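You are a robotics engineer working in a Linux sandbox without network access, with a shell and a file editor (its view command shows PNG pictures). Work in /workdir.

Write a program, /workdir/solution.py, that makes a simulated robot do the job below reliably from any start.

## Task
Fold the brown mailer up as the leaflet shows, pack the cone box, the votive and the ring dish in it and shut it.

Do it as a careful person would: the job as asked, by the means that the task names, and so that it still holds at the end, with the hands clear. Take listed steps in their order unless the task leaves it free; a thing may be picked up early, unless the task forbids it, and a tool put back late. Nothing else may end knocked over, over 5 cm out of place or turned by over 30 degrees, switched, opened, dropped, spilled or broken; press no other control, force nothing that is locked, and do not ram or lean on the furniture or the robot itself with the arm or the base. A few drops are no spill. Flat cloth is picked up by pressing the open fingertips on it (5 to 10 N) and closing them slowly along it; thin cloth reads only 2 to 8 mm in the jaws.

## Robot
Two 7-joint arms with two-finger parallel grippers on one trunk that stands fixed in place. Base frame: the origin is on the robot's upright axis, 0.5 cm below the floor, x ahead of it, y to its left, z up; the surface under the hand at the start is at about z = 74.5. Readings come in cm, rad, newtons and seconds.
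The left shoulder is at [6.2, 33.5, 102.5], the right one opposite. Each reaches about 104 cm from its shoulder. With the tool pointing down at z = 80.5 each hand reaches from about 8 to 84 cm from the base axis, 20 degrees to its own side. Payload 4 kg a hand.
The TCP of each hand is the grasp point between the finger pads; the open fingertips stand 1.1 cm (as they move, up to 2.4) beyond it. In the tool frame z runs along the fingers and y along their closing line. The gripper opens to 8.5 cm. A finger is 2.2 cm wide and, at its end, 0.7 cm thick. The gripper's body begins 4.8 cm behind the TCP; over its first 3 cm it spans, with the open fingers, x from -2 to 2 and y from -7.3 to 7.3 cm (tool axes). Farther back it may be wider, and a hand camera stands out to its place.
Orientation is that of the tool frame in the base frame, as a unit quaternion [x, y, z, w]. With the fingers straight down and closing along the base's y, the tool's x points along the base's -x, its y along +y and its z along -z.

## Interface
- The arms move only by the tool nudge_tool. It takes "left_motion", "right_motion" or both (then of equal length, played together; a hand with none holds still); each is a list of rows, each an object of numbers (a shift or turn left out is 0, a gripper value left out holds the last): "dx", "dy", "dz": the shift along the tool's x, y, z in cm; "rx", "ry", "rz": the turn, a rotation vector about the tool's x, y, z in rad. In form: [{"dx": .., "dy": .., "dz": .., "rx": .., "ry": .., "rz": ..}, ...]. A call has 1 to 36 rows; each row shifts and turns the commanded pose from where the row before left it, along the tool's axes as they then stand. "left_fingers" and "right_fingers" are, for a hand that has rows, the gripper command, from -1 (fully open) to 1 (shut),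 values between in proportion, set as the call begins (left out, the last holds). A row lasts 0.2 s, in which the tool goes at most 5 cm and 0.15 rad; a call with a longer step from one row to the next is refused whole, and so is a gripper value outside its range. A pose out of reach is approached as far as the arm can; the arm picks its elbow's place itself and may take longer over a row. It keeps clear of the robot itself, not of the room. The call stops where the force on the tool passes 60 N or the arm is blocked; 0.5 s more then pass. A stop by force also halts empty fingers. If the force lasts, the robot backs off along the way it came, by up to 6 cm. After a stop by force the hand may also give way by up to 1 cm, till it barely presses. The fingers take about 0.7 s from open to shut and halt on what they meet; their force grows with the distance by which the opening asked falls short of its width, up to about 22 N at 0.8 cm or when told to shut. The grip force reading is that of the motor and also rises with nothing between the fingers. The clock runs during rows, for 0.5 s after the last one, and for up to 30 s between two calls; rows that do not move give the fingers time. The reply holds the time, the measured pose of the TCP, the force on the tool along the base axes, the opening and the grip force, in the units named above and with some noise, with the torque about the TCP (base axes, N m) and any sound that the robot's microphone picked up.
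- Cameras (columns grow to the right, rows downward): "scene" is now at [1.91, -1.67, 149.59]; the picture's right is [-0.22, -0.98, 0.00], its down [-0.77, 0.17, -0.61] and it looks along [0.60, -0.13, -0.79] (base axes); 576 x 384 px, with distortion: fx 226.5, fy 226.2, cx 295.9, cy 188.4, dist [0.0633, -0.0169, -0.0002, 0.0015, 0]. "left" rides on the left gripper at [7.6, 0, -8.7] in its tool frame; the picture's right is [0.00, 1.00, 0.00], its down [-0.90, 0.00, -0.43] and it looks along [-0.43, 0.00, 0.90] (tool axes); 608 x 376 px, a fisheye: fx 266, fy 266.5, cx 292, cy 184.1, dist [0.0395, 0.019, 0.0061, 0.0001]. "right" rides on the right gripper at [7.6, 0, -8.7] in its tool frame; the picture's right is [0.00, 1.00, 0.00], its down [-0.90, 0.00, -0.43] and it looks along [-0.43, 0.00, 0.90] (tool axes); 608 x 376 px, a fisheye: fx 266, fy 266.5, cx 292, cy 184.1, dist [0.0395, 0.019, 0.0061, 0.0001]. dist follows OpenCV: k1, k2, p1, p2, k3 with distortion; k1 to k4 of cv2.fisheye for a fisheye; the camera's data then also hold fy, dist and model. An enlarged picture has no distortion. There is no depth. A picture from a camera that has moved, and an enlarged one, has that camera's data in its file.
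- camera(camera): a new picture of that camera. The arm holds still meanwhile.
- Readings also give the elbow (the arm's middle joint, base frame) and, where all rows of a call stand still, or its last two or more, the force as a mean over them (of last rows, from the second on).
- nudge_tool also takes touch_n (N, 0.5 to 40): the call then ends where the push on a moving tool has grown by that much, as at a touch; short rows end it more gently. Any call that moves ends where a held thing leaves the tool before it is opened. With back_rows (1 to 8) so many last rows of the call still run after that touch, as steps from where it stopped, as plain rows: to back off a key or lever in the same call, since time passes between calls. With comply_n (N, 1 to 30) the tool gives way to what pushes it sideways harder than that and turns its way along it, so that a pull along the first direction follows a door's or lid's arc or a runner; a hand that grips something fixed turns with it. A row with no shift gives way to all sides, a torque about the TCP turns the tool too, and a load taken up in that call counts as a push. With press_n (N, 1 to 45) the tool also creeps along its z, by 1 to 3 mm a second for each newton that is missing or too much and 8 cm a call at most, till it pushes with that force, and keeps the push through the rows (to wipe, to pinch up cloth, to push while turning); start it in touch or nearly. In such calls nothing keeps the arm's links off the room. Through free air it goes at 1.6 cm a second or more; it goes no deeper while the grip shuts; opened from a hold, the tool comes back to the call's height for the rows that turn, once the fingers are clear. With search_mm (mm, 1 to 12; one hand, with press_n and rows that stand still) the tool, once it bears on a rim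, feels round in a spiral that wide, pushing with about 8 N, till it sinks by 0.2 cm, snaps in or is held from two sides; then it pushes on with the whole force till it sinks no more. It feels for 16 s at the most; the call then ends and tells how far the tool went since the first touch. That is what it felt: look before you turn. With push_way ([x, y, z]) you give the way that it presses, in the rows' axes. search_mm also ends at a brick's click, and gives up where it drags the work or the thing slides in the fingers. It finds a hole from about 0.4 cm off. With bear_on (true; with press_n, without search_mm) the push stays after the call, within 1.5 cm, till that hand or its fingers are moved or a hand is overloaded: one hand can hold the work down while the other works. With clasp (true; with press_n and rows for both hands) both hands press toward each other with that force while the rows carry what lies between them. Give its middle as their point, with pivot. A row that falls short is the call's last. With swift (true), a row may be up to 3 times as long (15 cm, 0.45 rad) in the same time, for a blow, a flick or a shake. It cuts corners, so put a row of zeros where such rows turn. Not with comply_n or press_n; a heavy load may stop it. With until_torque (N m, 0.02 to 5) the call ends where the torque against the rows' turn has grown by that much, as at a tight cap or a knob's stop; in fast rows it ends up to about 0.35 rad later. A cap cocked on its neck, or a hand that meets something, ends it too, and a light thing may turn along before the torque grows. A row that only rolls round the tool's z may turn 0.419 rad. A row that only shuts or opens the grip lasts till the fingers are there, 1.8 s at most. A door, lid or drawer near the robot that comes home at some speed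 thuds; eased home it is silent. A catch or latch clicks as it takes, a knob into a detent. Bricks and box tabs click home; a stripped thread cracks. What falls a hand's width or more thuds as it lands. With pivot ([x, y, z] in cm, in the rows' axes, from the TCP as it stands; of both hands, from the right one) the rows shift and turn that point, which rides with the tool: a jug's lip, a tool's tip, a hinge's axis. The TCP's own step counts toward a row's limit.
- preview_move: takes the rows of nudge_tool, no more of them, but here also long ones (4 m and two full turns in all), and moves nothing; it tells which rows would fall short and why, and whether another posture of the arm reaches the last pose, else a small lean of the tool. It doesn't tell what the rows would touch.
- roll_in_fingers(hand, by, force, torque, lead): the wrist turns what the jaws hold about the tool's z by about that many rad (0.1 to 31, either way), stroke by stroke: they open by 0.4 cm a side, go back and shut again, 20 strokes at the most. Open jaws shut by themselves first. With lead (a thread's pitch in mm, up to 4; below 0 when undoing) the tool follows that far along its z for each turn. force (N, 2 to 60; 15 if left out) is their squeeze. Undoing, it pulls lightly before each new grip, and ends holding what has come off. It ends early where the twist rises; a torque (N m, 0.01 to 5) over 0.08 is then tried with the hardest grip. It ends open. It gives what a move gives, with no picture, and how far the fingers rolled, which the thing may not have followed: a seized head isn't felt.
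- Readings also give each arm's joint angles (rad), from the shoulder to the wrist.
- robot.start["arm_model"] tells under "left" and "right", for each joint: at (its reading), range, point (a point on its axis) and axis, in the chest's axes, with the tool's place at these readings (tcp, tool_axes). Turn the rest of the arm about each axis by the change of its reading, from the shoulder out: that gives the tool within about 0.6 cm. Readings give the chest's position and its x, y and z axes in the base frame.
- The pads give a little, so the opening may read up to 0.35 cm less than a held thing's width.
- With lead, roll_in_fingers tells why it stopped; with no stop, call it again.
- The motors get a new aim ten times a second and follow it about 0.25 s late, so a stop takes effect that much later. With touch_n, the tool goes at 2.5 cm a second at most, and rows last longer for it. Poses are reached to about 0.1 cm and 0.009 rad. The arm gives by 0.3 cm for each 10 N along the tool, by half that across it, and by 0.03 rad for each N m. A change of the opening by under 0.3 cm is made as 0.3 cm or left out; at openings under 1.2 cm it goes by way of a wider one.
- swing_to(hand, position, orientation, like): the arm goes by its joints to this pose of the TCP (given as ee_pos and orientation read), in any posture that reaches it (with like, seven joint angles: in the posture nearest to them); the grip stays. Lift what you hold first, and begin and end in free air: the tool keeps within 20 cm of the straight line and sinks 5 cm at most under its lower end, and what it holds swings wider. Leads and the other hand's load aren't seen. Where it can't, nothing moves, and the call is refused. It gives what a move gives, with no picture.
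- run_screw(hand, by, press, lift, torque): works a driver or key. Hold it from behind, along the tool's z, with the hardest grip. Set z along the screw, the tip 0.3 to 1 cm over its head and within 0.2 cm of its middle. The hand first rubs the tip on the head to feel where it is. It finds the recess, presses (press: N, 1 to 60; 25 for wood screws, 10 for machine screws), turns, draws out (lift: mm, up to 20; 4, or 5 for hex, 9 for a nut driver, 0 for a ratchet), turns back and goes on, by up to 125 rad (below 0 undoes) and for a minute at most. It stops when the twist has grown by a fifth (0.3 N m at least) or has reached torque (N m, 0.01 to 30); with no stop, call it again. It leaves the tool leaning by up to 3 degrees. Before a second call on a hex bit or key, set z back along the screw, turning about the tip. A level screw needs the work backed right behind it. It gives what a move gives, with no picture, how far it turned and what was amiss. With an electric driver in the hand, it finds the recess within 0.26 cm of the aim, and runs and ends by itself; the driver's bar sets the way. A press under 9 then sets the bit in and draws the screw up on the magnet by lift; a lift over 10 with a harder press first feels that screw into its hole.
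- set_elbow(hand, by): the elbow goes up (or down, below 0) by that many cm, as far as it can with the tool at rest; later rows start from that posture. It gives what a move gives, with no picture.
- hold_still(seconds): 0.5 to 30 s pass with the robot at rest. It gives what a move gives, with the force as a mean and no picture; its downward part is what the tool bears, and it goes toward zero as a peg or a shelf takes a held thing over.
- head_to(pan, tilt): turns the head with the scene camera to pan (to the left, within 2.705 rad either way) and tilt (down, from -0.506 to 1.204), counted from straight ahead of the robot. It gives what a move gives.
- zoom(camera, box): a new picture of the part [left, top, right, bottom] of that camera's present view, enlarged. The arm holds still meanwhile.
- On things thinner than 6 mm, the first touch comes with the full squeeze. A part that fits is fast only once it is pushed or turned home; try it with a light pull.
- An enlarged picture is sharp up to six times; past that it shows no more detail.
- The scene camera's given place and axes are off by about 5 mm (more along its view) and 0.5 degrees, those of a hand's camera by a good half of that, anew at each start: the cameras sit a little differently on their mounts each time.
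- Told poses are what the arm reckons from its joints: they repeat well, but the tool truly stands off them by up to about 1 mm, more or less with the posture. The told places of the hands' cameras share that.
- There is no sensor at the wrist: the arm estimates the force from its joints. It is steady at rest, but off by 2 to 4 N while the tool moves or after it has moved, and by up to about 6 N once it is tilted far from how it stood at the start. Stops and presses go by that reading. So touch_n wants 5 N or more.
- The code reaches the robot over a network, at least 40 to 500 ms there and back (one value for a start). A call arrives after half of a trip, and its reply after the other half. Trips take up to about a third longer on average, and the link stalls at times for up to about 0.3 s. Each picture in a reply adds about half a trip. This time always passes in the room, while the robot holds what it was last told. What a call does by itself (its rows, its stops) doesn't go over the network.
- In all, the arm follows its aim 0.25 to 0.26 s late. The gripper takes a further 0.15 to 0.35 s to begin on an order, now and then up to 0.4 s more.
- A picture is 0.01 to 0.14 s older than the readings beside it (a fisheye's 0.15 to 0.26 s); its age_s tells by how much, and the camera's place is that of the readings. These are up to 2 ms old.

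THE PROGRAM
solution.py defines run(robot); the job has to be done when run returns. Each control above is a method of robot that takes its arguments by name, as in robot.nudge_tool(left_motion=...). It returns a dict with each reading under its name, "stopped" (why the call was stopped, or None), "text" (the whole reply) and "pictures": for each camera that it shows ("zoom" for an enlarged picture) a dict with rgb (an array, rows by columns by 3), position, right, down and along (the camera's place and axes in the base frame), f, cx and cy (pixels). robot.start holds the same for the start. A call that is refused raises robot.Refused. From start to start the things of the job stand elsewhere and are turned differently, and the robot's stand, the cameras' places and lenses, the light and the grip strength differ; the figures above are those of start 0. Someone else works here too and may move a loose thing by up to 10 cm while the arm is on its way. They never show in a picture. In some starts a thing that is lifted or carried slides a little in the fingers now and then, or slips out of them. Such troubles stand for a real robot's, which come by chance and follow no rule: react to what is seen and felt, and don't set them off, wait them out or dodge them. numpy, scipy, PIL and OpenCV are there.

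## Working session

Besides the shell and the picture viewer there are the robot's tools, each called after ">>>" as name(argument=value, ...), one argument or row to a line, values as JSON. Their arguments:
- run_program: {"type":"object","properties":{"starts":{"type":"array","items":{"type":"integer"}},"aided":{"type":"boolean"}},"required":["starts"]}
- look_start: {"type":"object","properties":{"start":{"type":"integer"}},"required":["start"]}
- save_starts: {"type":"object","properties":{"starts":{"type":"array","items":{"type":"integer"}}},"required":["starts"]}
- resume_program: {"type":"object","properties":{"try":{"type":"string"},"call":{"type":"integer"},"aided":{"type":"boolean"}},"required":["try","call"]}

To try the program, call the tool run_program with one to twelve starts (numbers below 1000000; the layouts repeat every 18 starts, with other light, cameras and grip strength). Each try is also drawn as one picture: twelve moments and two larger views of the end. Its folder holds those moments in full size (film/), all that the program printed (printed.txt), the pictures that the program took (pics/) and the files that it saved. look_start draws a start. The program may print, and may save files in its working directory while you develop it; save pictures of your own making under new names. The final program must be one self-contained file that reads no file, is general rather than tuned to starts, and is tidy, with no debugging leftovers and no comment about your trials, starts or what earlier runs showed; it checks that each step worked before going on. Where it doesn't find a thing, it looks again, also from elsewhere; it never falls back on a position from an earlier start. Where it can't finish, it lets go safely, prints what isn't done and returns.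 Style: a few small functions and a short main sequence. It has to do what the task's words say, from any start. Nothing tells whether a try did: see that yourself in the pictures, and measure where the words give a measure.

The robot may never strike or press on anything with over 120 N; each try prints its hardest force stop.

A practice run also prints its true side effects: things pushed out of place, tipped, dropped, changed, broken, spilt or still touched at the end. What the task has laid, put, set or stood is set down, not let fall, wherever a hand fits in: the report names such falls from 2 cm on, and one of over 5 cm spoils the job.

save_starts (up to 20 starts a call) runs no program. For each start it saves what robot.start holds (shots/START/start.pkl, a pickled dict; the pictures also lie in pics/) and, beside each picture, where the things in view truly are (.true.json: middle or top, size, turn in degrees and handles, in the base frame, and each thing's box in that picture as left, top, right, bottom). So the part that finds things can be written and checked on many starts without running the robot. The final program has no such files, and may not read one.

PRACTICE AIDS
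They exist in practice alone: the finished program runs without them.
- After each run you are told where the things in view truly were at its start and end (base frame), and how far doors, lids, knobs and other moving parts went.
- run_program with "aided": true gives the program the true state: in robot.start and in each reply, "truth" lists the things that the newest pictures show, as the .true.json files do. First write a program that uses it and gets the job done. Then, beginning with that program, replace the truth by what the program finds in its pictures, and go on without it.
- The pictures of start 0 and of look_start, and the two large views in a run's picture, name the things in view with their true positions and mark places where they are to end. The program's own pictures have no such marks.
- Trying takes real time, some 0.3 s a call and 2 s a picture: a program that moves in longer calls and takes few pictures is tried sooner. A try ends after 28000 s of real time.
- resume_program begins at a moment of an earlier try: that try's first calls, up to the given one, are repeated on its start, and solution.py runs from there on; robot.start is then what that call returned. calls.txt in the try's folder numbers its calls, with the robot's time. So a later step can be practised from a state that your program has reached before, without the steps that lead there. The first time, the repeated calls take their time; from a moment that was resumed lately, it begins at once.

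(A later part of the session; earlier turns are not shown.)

```bash
cd /workdir; cat dev/see.py dev/pack.py; ls runs/102_start301 runs/102_start301/pics | head -100
```

```text
# ---------------------------------------------------------------- seeing

CAMERAS = "left", "right", "scene"
CARD, TEAL, PURPLE, YELLOW = (0.35, -0.15), (-0.35, 0.12), (0.29, 0.36), (0.38, -0.54)


def mirrored(*half):
    return np.array([(u, -v) for u, v in half] + list(half[::-1]))


def regular(corners, radius):
    angles = np.arange(corners) * 2 * np.pi / corners
    return radius * np.c_[np.cos(angles), np.sin(angles)]


Shape = namedtuple("Shape", "name outline height tint symmetry")
BLANK = Shape("flat mailer", mirrored(
    (-12.3, 1), (-12.3, 9.2), (-12, 12.4), (-10.6, 14.85), (-6.4, 14.85), (-6.4, 15.7), (-5.97, 15.7), (-5.68, 22.2),
    (5.68, 22.2), (5.97, 15.7), (6.4, 15.7), (6.4, 14.85), (10.6, 14.85), (12, 12.4), (12.35, 8.5), (13.2, 10.3),
    (14.8, 11.9), (17.6, 13.6), (21.75, 13.6), (23.65, 8.5), (24.3, 7.95), (28.6, 7.95), (29.8, 6.8)), 0.3, CARD, 360)
RIGHT_SIDE = Shape("right side", BLANK.outline[4:12], 0.3, CARD, 360)
BOX = Shape("mailer", mirrored((-6.35, 9.73), (6.35, 9.73)), 6.4, CARD, 180)
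CONE_BOX = Shape("cone box", mirrored((-2, 3.5), (2, 3.5)), 2.0, TEAL, 180)
VOTIVE = Shape("votive", regular(24, 2.7), 2.2, PURPLE, 30)
RING_DISH = Shape("ring dish", regular(6, 3.1), 1.8, YELLOW, 60)


def tints(picture):
    """Per pixel: the logarithms of red and of blue over green, which shadows leave alone."""
    logs = np.log(cv2.GaussianBlur(np.float32(picture["rgb"]), (0, 0), 0.9) + 4)
    return logs[..., [0, 2]] - logs[..., [1]]


def table_tint(picture):
    """How a camera renders the table, which is the greenest large area in view."""
    pixels = tints(picture).reshape(-1, 2)
    tint = np.median(pixels[pixels @ (2, 1) <= np.percentile(pixels @ (2, 1), 7)], 0)
    for _ in range(3):
        tint = np.median(pixels[np.linalg.norm(pixels - tint, axis=1) < 0.1], 0)
    return tint


class View:
    """A picture as tints less the table's, and its camera with a corrected mount."""

    def __init__(self, camera, picture, mount, table):
        self.camera, self.picture, self.mount, self.tints = camera, picture, mount, tints(picture) - table

    def place(self):
        axes = np.array([self.picture[key] for key in ("right", "down", "along")]).T
        return self.picture["position"] + axes @ self.mount[:3], axes @ Rotation.from_rotvec(self.mount[3:]).as_matrix()

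    def pixels(self, points):
        lens, (position, axes) = self.picture, self.place()
        seen = (points - position) @ axes
        flat = seen[..., :2] / np.maximum(seen[..., 2:], 1e-3)
        radius, k = np.linalg.norm(flat, axis=-1, keepdims=True) + 1e-9, np.r_[lens.get("dist", ()), np.zeros(4)]
        if lens.get("model") == "fisheye":
            flat = flat * np.arctan(radius) / radius * np.polyval([*k[3::-1], 1], np.arctan(radius) ** 2)
        else:
            flat = flat * np.polyval([*k[1::-1], 1], np.minimum(radius, 1.6) ** 2)
        return flat * (lens["f"], lens.get("fy", lens["f"])) + (lens["cx"], lens["cy"])

    def shows(self, points, tint):
        """Per point: near 1 where the picture has this tint, near -1 where it shows the table, else 0."""
        where = np.moveaxis(self.pixels(points), -1, 0)[::-1]
        red, blue = (ndimage.map_coordinates(self.tints[..., i], where, order=1, cval=9) for i in (0, 1))
        size = np.hypot(*tint)
        along, off = (red * tint[0] + blue * tint[1]) / size, (red * tint[1] - blue * tint[0]) / size
        return np.clip(4 * along / size - 2, -1, 1) * ((np.abs(off) < 0.11) & (along > -0.14) & (along < 2.5 * size))


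def placed(outline, pose):
    return pose[0] + np.c_[outline, np.zeros(len(outline))] @ pose[1].T


def grid(cell, z):
    """Points all over the area that the arms reach."""
    x, y = np.mgrid[5:115:cell, -80:80:cell]
    return np.dstack([x, y, 0 * x + z])


def search(views, shape, middle, radius=100.0):
    """The rough pose of a thing on the table round a point, and how well it matches there."""
    cell, lettering = (1.0, 1) if shape is BLANK else (0.45, 5)
    points = grid(cell, middle[2])
    top = sum(ndimage.grey_closing(view.shows(points + 0.7 * shape.height * Z, shape.tint), lettering) for view in views)
    half, found = int(np.linalg.norm(shape.outline, axis=1).max() / cell) + 6, []
    for yaw in range(-shape.symmetry // 2, shape.symmetry // 2, 3):
        corners = placed(shape.outline / cell, (half, turn(Z, yaw)))[:, 1::-1]
        inside = cv2.fillPoly(np.zeros((2 * half + 1,) * 2, np.float32), [np.int32(corners.round())], 1)
        around = cv2.dilate(inside, np.ones((11, 11))) - cv2.dilate(inside, np.ones((3, 3)))
        within, without = (cv2.filter2D(np.float32(top.clip(-1, 1)), -1, mask / mask.sum()) for mask in (inside, around))
        match = within * (1 - without) / 2 * (np.linalg.norm(points - middle, axis=2) < radius)
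        found.append((match.max(), match.argmax(), yaw))
    score, index, yaw = max(found)
    return (points.reshape(-1, 3)[index], turn(Z, yaw)), score


def edges(view, shape, pose, span):
    """Points of a thing's outline that the view shows against the table, the way that they are off, and how far."""
    corners = placed(shape.outline, pose)
    sides = [(a, b - a, int(np.linalg.norm(b - a) / 0.4)) for a, b in zip(corners, np.roll(corners, -1, 0))]
    points = np.array([a + (i + 0.5) / count * side for a, side, count in sides for i in range(count)])
    along = np.array([side / np.linalg.norm(side) for _, side, count in sides for _ in range(count)])
    out, eye = np.cross(along, Z), view.place()[0]
    points[np.sum((points - eye) * out, 1) > 0, 2] += shape.height
    steps = np.arange(-span - 0.5, span + 0.5, 0.04)
    profiles = view.shows(points[:, None] + steps[:, None] * out[:, None], shape.tint)
    contrast = ndimage.correlate1d(profiles, np.sign(np.arange(12, -13, -1)) / 24, mode="constant")
    normals = np.cross(points - eye, along)
    normals /= np.linalg.norm(normals, axis=1, keepdims=True)
    clear = contrast.max(1) > 0.6
    return points[clear], normals[clear], (steps[contrast.argmax(1)] * np.sum(normals * out, 1))[clear]


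class Eyes:
    """The three cameras."""

    def __init__(self, robot):
        self.robot, self.mounts = robot, np.zeros((3, 6))
        self.tables = {camera: table_tint(robot.start["pictures"][camera]) for camera in CAMERAS}
        self.first = [self.view(camera, robot.start["pictures"][camera]) for camera in CAMERAS]

    def view(self, camera, picture):
        return View(camera, picture, self.mounts[CAMERAS.index(camera)], self.tables[camera])

    def look(self, *cameras):
        return [self.view(camera, self.robot.camera(camera=camera)["pictures"][camera]) for camera in cameras or CAMERAS]

    def fit(self, views, shape, pose, mounts=False):
        """Refines a pose by the outline, on request also the cameras' mounts; counts the points that agree."""
        doubt = np.r_[10, 10, 1, mounts * np.kron([1, 1, 2], [0.25] * 3 + [0.004] * 3)]
        for span in (2, 1.2, 0.6, 0.6):
            lines, offs = [], []
            for view in views:
                (points, normals, off), (eye, axes) = edges(view, shape, pose, span), view.place()
                by_mount = np.kron(np.array(CAMERAS) == view.camera, np.c_[normals @ axes, np.cross(points - eye, normals) @ axes])
                lines += [np.c_[normals[:, :2], np.cross(points - pose[0], normals)[:, 2], -by_mount] * doubt]
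                offs += [off]
            lines, offs, step = np.vstack(lines), np.concatenate(offs), np.zeros(len(doubt))
            for scale in np.geomspace(span, 0.12, 6):
                weighted = lines.T / (1 + ((offs - lines @ step) / scale) ** 2)
                step = np.linalg.solve(weighted @ lines + 0.3 * np.eye(len(doubt)), weighted @ offs)
            change = step * doubt
            pose = pose[0] + vec(*change[:2], 0), turn(Z, np.degrees(change[2])) @ pose[1]
            self.mounts += change[3:].reshape(3, 6)
        return pose, np.sum(np.abs(offs - lines @ step) < 0.15)

    def best_fit(self, views, shape, guesses):
        return max((self.fit(views, shape, guess) for guess in guesses), key=lambda fit: fit[1])[0]


def bare(views, points):
    """Per point: whether any view shows the bare table there, and none the cone box, which is of a like colour."""
    return (np.min([view.shows(points, CARD) for view in views], 0) < -0.9) & (np.max([view.shows(points, TEAL) for view in views], 0) < 0.9)


def find_wall(views, table):
    """The room's wall as normal and offset: it runs along the table's right edge."""
    points = grid(0.5, table)
    green, found = points[ndimage.binary_opening(bare(views, points), iterations=6)], []
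    for yaw in range(-45, 46):
        distance = green @ turn(Z, yaw)[:, 1]
        found.append((np.sum(np.exp((distance.min() - distance) / 1.5)), yaw, distance.min()))
    _, yaw, offset = max(found)
    return turn(Z, yaw)[:, 1], offset - 1


# ---------------------------------------------------------------- packing

Good = namedtuple("Good", "shape slot rim leans gap")
GOODS = (Good(RING_DISH, (3.0, -4.3), 2.4, (35, 26, 44), 2.2), Good(VOTIVE, (3.3, 4.4), -2.25, (35, 26, 44), 2.4),
         Good(CONE_BOX, (-3.0, 0), 0, (13,), 8.5))
Plan = namedtuple("Plan", "hand pose grasp gap path")
MAILER_BLOCKS = ((-6.4, -9.8, 0), (6.5, 9.8, 6.5)), ((5.5, -13.6, 8), (7, 13.6, 24))
LANE, CARRY = 22.0, 8.5


def clears_mailer(path):
    balls = np.array([p + Arm.HAND[:, :3] @ R.T for p, R in in_steps(path, 2.0)])
    return all((np.linalg.norm(balls - np.clip(balls, *block), axis=2) > Arm.HAND[:, 3]).all() for block in MAILER_BLOCKS)


def ways_in(good, lane, spots):
    """Grasps, openings and the way on from beside the box: into the thing's slot, or else to a handier spot on the table."""
    (u, v), gap, last = good.slot, good.gap, good.leans[0]
    v += good.rim
    steps = (-2.5, lane, CARRY, 13), (-2.5, v, CARRY, 13), ((2 * u - 2.5) / 3, v, 1.4, last), (u, v, 0.9, last)
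    way = [tips_at((u, v, z + 1.1), tool(180, u=-lean), gap) for u, v, z, lean in steps]
    for lean in good.leans:
        yield tips_at((0, good.rim, 1.1), tool(180, u=-lean), gap), gap, way
    for lean, spin, (u, v) in product((10, -15, 30, 50), (0, 90, -90), spots):
        grasp = tips_at((0, 0, 1.1), turn(Z, spin) @ tool(180, u=-lean), 5.5)
        yield grasp, 8.5, [shifted(grasp, point) for point in ((u, lane, CARRY), (u, v, CARRY), (u, v, 0.9))]


def plans(good, point, yaw, spots, bias):
    """Ways to fetch a thing round the lid: first the plainest, and those with the hand turned about as the bias asks."""
    yaws = sorted((yaw + np.arange(0, 360, good.shape.symmetry) + 180) % 360 - 180, key=lambda a: abs(a - bias))
    hands = sorted(SIDE, key=lambda hand: -point[1] * SIDE[hand])
    for both_sides in zip(*[ways_in(good, SIDE[hand] * LANE, spots) for hand in hands]):
        for (grasp, gap, way), hand, a in product(both_sides, hands, yaws):
            pose = point, turn(Z, a)
            low = carried(pose, grasp)
            path = [low, shifted(low, CARRY * Z), shifted(low, vec(0, way[0][0][1] - low[0][1], CARRY)), *way]
            if abs(a) < 135 and clears_mailer(path[:4 if len(way) > 3 else 6]):
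                yield Plan(hand, pose, grasp, gap, path)


def pick(rig, eyes, shape, plan):
    """Looks at a thing closely and takes it: a rim firmly, a whole thing gently. If it lies otherwise than planned, gives its pose."""
    hand, path = plan.hand, plan.path
    rig.reach(hand, plan.gap, *path[3:0:-1], *path)
    rig.move(hand, path[2], path[1])
    pose, count = eyes.fit(eyes.look(hand), shape, rig.to_base(plan.pose))
    point, R = rig.to_frame(pose)[0], plan.pose[1] if shape is VOTIVE else rig.to_frame(pose)[1]
    log('  close look', point, heading(R[:, 0]), count, 'planned', plan.pose[0], heading(plan.pose[1][:, 0]))
    if count < 10:
        return None
    if np.linalg.norm(point - plan.pose[0]) > 1 or abs(heading(plan.pose[1].T @ R[:, 0])) > 6:
        return rig.to_base((point, R))
    rig.move(hand, shifted(carried((point, R), plan.grasp), 2.4 * Z))
    rig.touch(hand, -2.4 * Z, step=0.3)
    if not rig.squeeze(hand, plan.gap - 1.2, 3, lambda: rig.holds(hand, 7)):
        rig.grip(hand, 0)
    return None


def put(rig, plan):
    """Carries what the hand holds along its way and sets it down; an empty hand stops short."""
    hand, path = plan.hand, plan.path
    for part in (path[1:4], path[4:5], path[5:]):
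        rig.move(hand, *part, step=1.5)
        if not rig.holds(hand):
            return
    rig.touch(hand, -1.4 * Z)
    rig.grip(hand, rig.gap(hand) + 1.2)
    rig.shift(hand, -3 * path[-1][1][:, 2], step=1)
    rig.move(hand, path[4])
runs/102_start301:
calls.txt
film
film.png
pics
printed.txt
solution.py

runs/102_start301/pics:
000_left.json
000_left.png
000_right.json
000_right.png
000_scene.json
000_scene.png
013_left.json
013_left.png
025_right.json
025_right.png
034_left.json
034_left.png
035_right.json
035_right.png
036_scene.json
036_scene.png
044_left.json
044_left.png
045_right.json
045_right.png
046_scene.json
046_scene.png
071_left.json
071_left.png
072_right.json
072_right.png
073_scene.json
073_scene.png
090_left.json
090_left.png
091_right.json
091_right.png
092_scene.json
092_scene.png
111_left.json
111_left.png
112_right.json
112_right.png
113_scene.json
113_scene.png
133_left.json
133_left.png
134_right.json
134_right.png
135_scene.json
135_scene.png
151_left.json
151_left.png
152_right.json
152_right.png
153_scene.json
153_scene.png
171_right.json
171_right.png
172_left.json
172_left.png
173_scene.json
173_scene.png
232_right.json
232_right.png
233_scene.json
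233_scene.png
239_right.json
239_right.png
240_scene.json
240_scene.png
246_right.json
246_right.png
247_scene.json
247_scene.png
250_right.json
250_right.png
271_right.json
271_right.png
288_right.json
288_right.png
412_left.json
412_left.png
413_right.json
413_right.png
414_scene.json
414_scene.png
420_right.json
420_right.png
440_left.json
440_left.png
441_right.json
441_right.png
442_scene.json
442_scene.png
447_right.json
```

View /workdir/runs/102_start301/film.png

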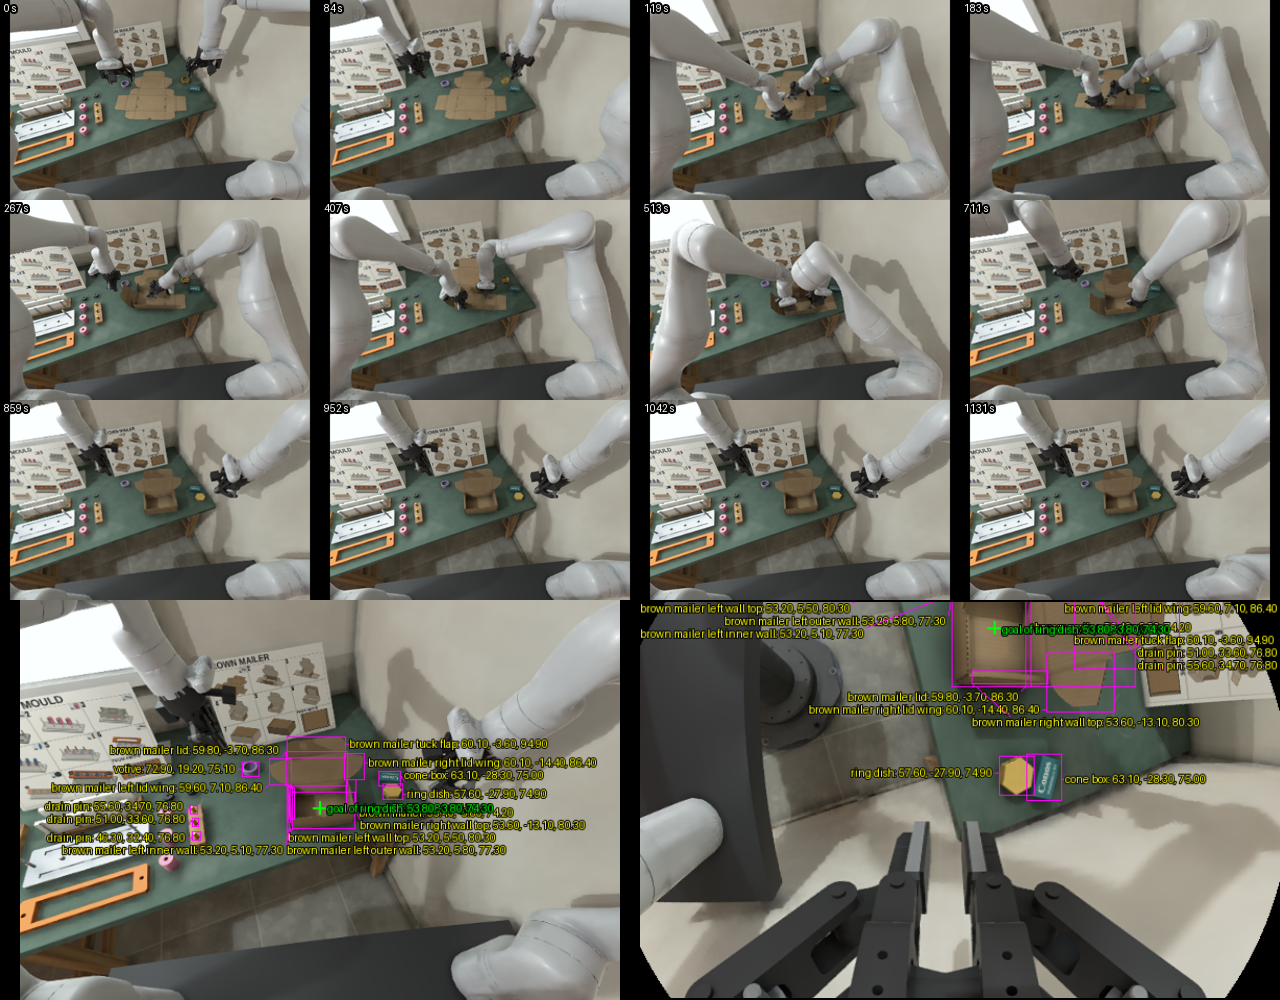

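```bash
cd /workdir && sed -n 412,475p runs/102_start301/calls.txt | cut -c1-200; cat dev/m.py; cat dev/spy.py; cat dev/t15.py; cat dev/b
```

```text
412 889.4 s nudge_tool
413 890.4 s swing_to
414 891.3 s nudge_tool
415 891.4 s camera
416 891.5 s camera
417 891.8 s camera
418 894.2 s nudge_tool
419 900.5 s swing_to
420 902.0 s nudge_tool
421 904.0 s nudge_tool
422 904.0 s camera
423 905.2 s nudge_tool
424 907.0 s nudge_tool
425 908.4 s nudge_tool
426 911.5 s nudge_tool
427 913.2 s nudge_tool
428 919.3 s swing_to
429 920.2 s nudge_tool
430 921.2 s swing_to
431 922.2 s nudge_tool
432 922.2 s camera
433 922.3 s camera
434 922.4 s camera
435 924.2 s nudge_tool
436 930.5 s swing_to
437 932.0 s nudge_tool
438 934.0 s nudge_tool
439 934.0 s camera
440 935.0 s nudge_tool
441 936.7 s nudge_tool
442 937.9 s nudge_tool
443 940.8 s nudge_tool
444 942.5 s nudge_tool
445 948.7 s swing_to
446 949.6 s nudge_tool
447 950.6 s swing_to
448 951.6 s nudge_tool
449 951.6 s camera
450 951.7 s camera
451 951.8 s camera
452 953.7 s nudge_tool
453 960.0 s swing_to
454 961.6 s nudge_tool
455 963.5 s nudge_tool
456 963.5 s camera
457 964.5 s nudge_tool
458 966.3 s nudge_tool
459 967.6 s nudge_tool
460 970.6 s nudge_tool
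461 972.3 s nudge_tool
462 978.4 s swing_to
463 979.4 s nudge_tool
464 980.3 s swing_to
465 981.3 s nudge_tool
466 981.3 s camera
467 981.4 s camera
468 981.5 s camera
469 983.9 s nudge_tool
470 990.2 s swing_to
471 991.8 s nudge_tool
472 993.7 s nudge_tool
473 993.8 s camera
474 994.8 s nudge_tool
475 996.5 s nudge_tool
#!/usr/bin/env python3
"""montage: m.py run_start pattern,pattern [cols] [scale] [crop l,t,r,b]"""
import sys,glob,os
from PIL import Image,ImageDraw
a=sys.argv[1:]+['']*4
r,s=a[0].split('_'); d=f'/workdir/runs/{int(r):03d}_start{s}'
fs=[f for p in a[1].split(',') for f in sorted(glob.glob(d+('/film/' if p[0]=='f' else '/pics/')+p.lstrip('f')+'*.png'))]
cols=int(a[2] or min(2,len(fs))); sc=float(a[3] or 1); ims=[]
for f in fs:
    im=Image.open(f).convert('RGB')
    if a[4]: im=im.crop(eval(a[4]))
    im=im.resize((int(im.width*sc),int(im.height*sc)),Image.LANCZOS); ImageDraw.Draw(im).text((3,3),os.path.basename(f)[:-4],fill=(255,255,0)); ims.append(im)
w,h=max(i.width for i in ims),max(i.height for i in ims)
W=Image.new('RGB',(w*cols,h*((len(fs)+cols-1)//cols)))
for k,im in enumerate(ims): W.paste(im,(w*(k%cols),h*(k//cols)))
W.save('/workdir/tmp/a.png'); print(d,len(fs))
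ARM_MODEL={'left': {'at': [0.35064, 0.42167, -0.35605, 1.3467, 0.14504, 1.39871, 2.43945], 'range': [[-3.05433, 3.05433], [-2.19911, 2.19911], [-3.05433, 3.05433], [0.03491, 2.53073], [-3.05433, 3.05433], [-2.04204, 2.04204], [-3.05433, 3.05433]], 'point': [[6.0, 33.0, -12.84], [6.18, 33.5, 0.0], [14.49, 31.15, 19.2], [22.18, 27.7, 38.48], [37.45, 13.93, 35.0], [45.41, 7.17, 33.19], [45.39, 7.15, 16.44]], 'axis': [[0.0, 0.0, -1.0], [0.3435, 0.9391, 0.0], [0.3844, -0.1406, 0.9124], [0.6207, 0.771, -0.1427], [0.7517, -0.6369, -0.1712], [0.6464, 0.763, -0.0003], [-0.0003, -0.0002, -1.0]], 'slides': [False, False, False, False, False, False, False], 'tcp': [45.39, 7.15, 2.24], 'tool_axes': [[-1.0, 0.0007, 0.0003], [0.0007, 1.0, -0.0002], [-0.0003, -0.0002, -1.0]]}, 'right': {'at': [0.63862, 0.41801, 1.27444, 1.50325, -0.39811, 1.51599, -2.50961], 'range': [[-3.05433, 3.05433], [-2.19911, 2.19911], [-3.05433, 3.05433], [0.03491, 2.53073], [-3.05433, 3.05433], [-2.04204, 2.04204], [-3.05433, 3.05433]], 'point': [[6.0, -33.0, -12.84], [6.32, -33.43, 0.0], [13.56, -28.85, 19.23], [20.75, -23.28, 38.2], [37.86, -35.12, 36.77], [46.39, -41.37, 36.17], [46.37, -41.35, 19.43]], 'axis': [[0.0, 0.0, 1.0], [-0.5961, 0.8029, 0.0], [-0.326, -0.242, -0.9139], [0.5277, 0.7555, -0.3883], [-0.8046, 0.5911, 0.0567], [0.592, 0.8059, -0.0013], [0.0023, 0.0, 1.0]], 'slides': [False, False, False, False, False, False, False], 'tcp': [46.33, -41.35, 5.22], 'tool_axes': [[-1.0, 0.0016, 0.0023], [0.0016, 1.0, 0.0], [-0.0023, 0.0, -1.0]]}}
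import sys, time, traceback, json
np.set_printoptions(precision=2, suppress=True, linewidth=200)
LOG = open('log.txt', 'w'); JL = open('joints.txt', 'w')
def log(*a): print(*a, file=LOG, flush=True)
def f1(v, n=1): return ','.join(f'{x:.{n}f}'.replace('-0.0','0.0') if n==1 else f'{x:.{n}f}' for x in v)
class Spy:
    def __init__(s, robot, n=0):
        s._r = robot; s.start = dict(robot.start); s.start.setdefault('arm_model', ARM_MODEL); s.Refused = robot.Refused; s.n = n; s.rig = None
        s.T = {t['name']: t for t in s.start.get('truth') or []}; s.shown = {}; s.at = {}; s.scene = s.start['pictures'].get('scene')
        if 'left_ee_pos' not in s.start: s.start.update(s.hold_still(seconds=0.5))
    def __getattr__(s, name):
        def call(**k):
            fr = [f for f in traceback.extract_stack() if f.name not in ('call','move','go','squeeze','touch','shift','grip','bear','wait','swing','rise','reach','<lambda>')][-1]
            try: r = getattr(s._r, name)(**k)
            except s.Refused as e:
                log('REFUSED', name, fr.name, str(e)[:300]); raise
            s.n += 1
            now = {t['name']: t for t in r.get('truth') or []}; s.T.update(now)
            if 'left_ee_pos' in r and s.rig:
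                g = s.rig; old = g.state; g.state = r
                hs = [h for h in SIDE if h + '_motion' in k or k.get('hand') == h] or list(SIDE)
                A = {''.join(w[0] for w in n[13:].split()): round(t['now'], 1 if n.endswith('lid') and t['now'] > 85 else None) for n, t in sorted(now.items()) if 'now' in t}
                m = now.get('brown mailer')
                if m: A['M'] = f1(np.round(g.axes.T @ (np.array(m['centre']) - g.origin) * 4) / 4) + f"y{round(m['yaw'] + 90 - np.degrees(np.arctan2(g.axes[1,0], g.axes[0,0])))}t{m['tilt']}"
                for nm in ('votive', 'ring dish', 'cone box'):
                    if nm in now and np.linalg.norm(np.array(now[nm]['centre']) - s.at.setdefault(nm, np.array(now[nm]['centre']))) > 0.5: s.at[nm] = np.array(now[nm]['centre']); A[nm[:4]] = f1(g.axes.T @ (s.at[nm] - g.origin)) + f"t{now[nm].get('tilt')}"
                ch = {a: b for a, b in A.items() if s.shown.get(a, 0) != b}; s.shown.update(A)
                tag = {'nudge_tool': 'T' if 'touch_n' in k else 'P' if 'press_n' in k else 'G' if any(h + '_fingers' in k for h in SIDE) else '', 'swing_to': 'S', 'hold_still': 'W'}.get(name, name)
                log(f"{s.n} {fr.name} {tag}", *[f"{h[0]}[{f1(g.tip(h))}]w{g.gap(h):.2f}/{r[h+'_grasp_force']:.0f} F[{f1(g.force(h),0)}]" for h in hs], *[f'{a}={b}' for a, b in ch.items()])
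                print(s.n, fr.name, tag, *[f"{h[0]} {f1(r[h+'_joint angles'],2)} e {f1(r[h+'_elbow'],0)}" for h in SIDE], file=JL, flush=True)
                g.state = old
                extra = [l for l in r['text'].split('\n') if not l.startswith(('time_s', 'left_', 'right_', 'chest', 'head', 'left joints', 'right joints', 'truth', 'stops so far', 'hardest press')) and 'changed by as much' not in l and 'mean' not in l]
                if extra: log('   !', ' | '.join(extra)[:220])
            return r
        return call
def true_frame(g):
    T = g.robot.T; m = T['brown mailer']; c = np.array(m['centre'], float); a = m['yaw'] + 90
    g.origin = vec(c[0], c[1], T['votive']['foot_top_z'][0] if not g.origin[2] else g.origin[2]); g.axes = turn(Z, a)
def begin(robot, n=0):
    spy = Spy(robot, n); g = Rig(spy); spy.rig = g
    if spy.T: true_frame(g)
    return g
def shot(g, at=(0, 0, 3), half=20):
    s = g.robot
    if s.scene is None: s.scene = s.camera(camera='scene')['pictures']['scene']
    c = s.scene; d = g.origin + g.axes @ np.array(at, float) - c['position']; zc = d @ c['along']
    x, y, w = c['cx'] + c['f'] * (d @ c['right']) / zc, c['cy'] + c['f'] * (d @ c['down']) / zc, c['f'] * half / zc
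    s.zoom(camera='scene', box=[int(x - w), int(y - w / 1.5), int(x + w), int(y + w / 1.5)])
_run, _init = run, Rig.__init__
def _i(s, robot):
    _init(s, robot); robot.rig = s
    if robot.T and N0 == 0: s.true = vec(*robot.T['brown mailer']['centre']), turn(Z, robot.T['brown mailer']['yaw'] + 90)
Rig.__init__ = _i
def _t(s, text): Exception.__init__(s, text); log('Trouble:', text, '/'.join(f.name for f in traceback.extract_stack()[-6:-1]))
Trouble.__init__ = _t
def run(robot):
    g = begin(robot, N0)
    try: trial(g)
    except Exception: log('Error', traceback.format_exc()[-700:])

def trial(g):
    eyes = Eyes.__new__(Eyes); eyes.robot, eyes.mounts = g.robot, np.zeros((3, 6))
    eyes.tables = TABLES
    g.origin, g.axes = vec(55.3, -5, 73.43), turn(Z, 9.5); g.travel = 27
    g.wall = WALL
    g.aim["left"] = g.reading("left")[0] - 1.2 * Z, g.reading("left")[1]; g.ride("left")
    rig = g; spot = vec(53, -6, 73.43), turn(Z, 5)
    for degrees in (44, 44, 44):
        park(rig, "right", 8)
        if not covered(rig, *eyes.look("right"), (10.5, -12, 12.5)):
            break
        shot(g)
        rig.grip("left", 2)
        rig.bear("left", 15); shot(g)
        raise_back_wall(rig, "right", degrees); shot(g)
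        let_go(rig, "left", 3.5)
        rig.shift("left", (12 - rig.tip("left")[1]) * Y)
        hold_wall(rig, "left", 2.2, 8.7, turn(Z, 8) @ tool(0, u=-12), spot=spot)
        let_go(rig, "right", 3)
        park(rig, "right"); shot(g)
        draw_by_ear(rig, eyes, spot)
    shot(g)
    fold_sides(rig, eyes); shot(g)
    log('END', *[f'{a}={b}' for a, b in g.robot.shown.items()])
TABLES={'left': [-0.1759355068206787, -0.10416102409362793], 'right': [-0.08186626434326172, -0.1715083122253418], 'scene': [-0.1758255958557129, -0.10888528823852539]}
WALL=vec(*[-0.01745240643728351, 0.9998476951563913, 0.0]),-56.72462430396743
#!/bin/bash
# b trial [first call number]
cd /workdir; { cat dev/core.py dev/see.py dev/fold.py dev/pack.py dev/main.py dev/spy.py dev/$1.py 2>/dev/null; echo; echo "N0=${2:-0}"; } > solution.py; python3 -m py_compile solution.py
```

```bash
cd /workdir && sed -n 345,412p runs/102_start301/calls.txt | tr '\n' ';'; ls runs/102_start301/pics/*.png | sed 's/.*\///' | tail -45 | tr '\n' ' '; python3 dev/m.py 102_301 413,420,441,447 2 1
```

```text
345 767.9 s nudge_tool;346 769.0 s nudge_tool;347 769.9 s nudge_tool;348 770.9 s nudge_tool;349 771.8 s nudge_tool;350 772.8 s nudge_tool;351 773.7 s nudge_tool;352 774.8 s nudge_tool;353 775.7 s nudge_tool;354 776.7 s nudge_tool;355 779.2 s hold_still;356 780.0 s nudge_tool;357 781.1 s nudge_tool;358 784.1 s nudge_tool;359 785.8 s nudge_tool;360 786.5 s nudge_tool;361 788.9 s nudge_tool;362 790.8 s nudge_tool;363 792.2 s nudge_tool;364 796.8 s swing_to;365 801.9 s swing_to;366 802.8 s nudge_tool;367 804.3 s nudge_tool;368 808.5 s swing_to;369 812.6 s swing_to;370 813.6 s nudge_tool;371 813.6 s camera;372 813.7 s camera;373 813.8 s camera;374 819.6 s nudge_tool;375 823.3 s swing_to;376 826.8 s swing_to;377 828.4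 s nudge_tool;378 830.2 s nudge_tool;379 830.2 s camera;380 831.2 s nudge_tool;381 833.6 s nudge_tool;382 834.7 s nudge_tool;383 836.0 s nudge_tool;384 837.3 s nudge_tool;385 838.5 s nudge_tool;386 839.8 s nudge_tool;387 841.1 s nudge_tool;388 842.3 s nudge_tool;389 843.6 s nudge_tool;390 847.7 s nudge_tool;391 849.3 s nudge_tool;392 851.1 s nudge_tool;393 852.6 s nudge_tool;394 858.7 s swing_to;395 859.6 s nudge_tool;396 860.6 s swing_to;397 861.6 s nudge_tool;398 861.6 s camera;399 861.7 s camera;400 861.8 s camera;401 863.8 s nudge_tool;402 870.0 s swing_to;403 871.6 s nudge_tool;404 873.5 s nudge_tool;405 873.6 s camera;406 874.6 s nudge_tool;407 876.4 s nudge_tool;408 877.6 s nudge_tool;409 880.7 s nudge_tool;410 882.4 s nudge_tool;411 888.5 s swing_to;412 889.4 s nudge_tool;271_right.png 288_right.png 412_left.png 413_right.png 414_scene.png 420_right.png 440_left.png 441_right.png 442_scene.png 447_right.png 457_left.png 458_right.png 459_scene.png 464_right.png 474_left.png 475_right.png 476_scene.png 481_right.png 491_left.png 492_right.png 493_scene.png 498_right.png 508_left.png 509_right.png 510_scene.png 515_right.png 525_left.png 526_right.png 527_scene.png 532_right.png 542_left.png 543_right.png 544_scene.png 549_right.png 557_left.png 558_right.png 559_scene.png 564_right.png 574_left.png 575_right.png 576_scene.png 583_right.png 594_left.png 595_right.png 596_scene.png /workdir/runs/102_start301 4
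```

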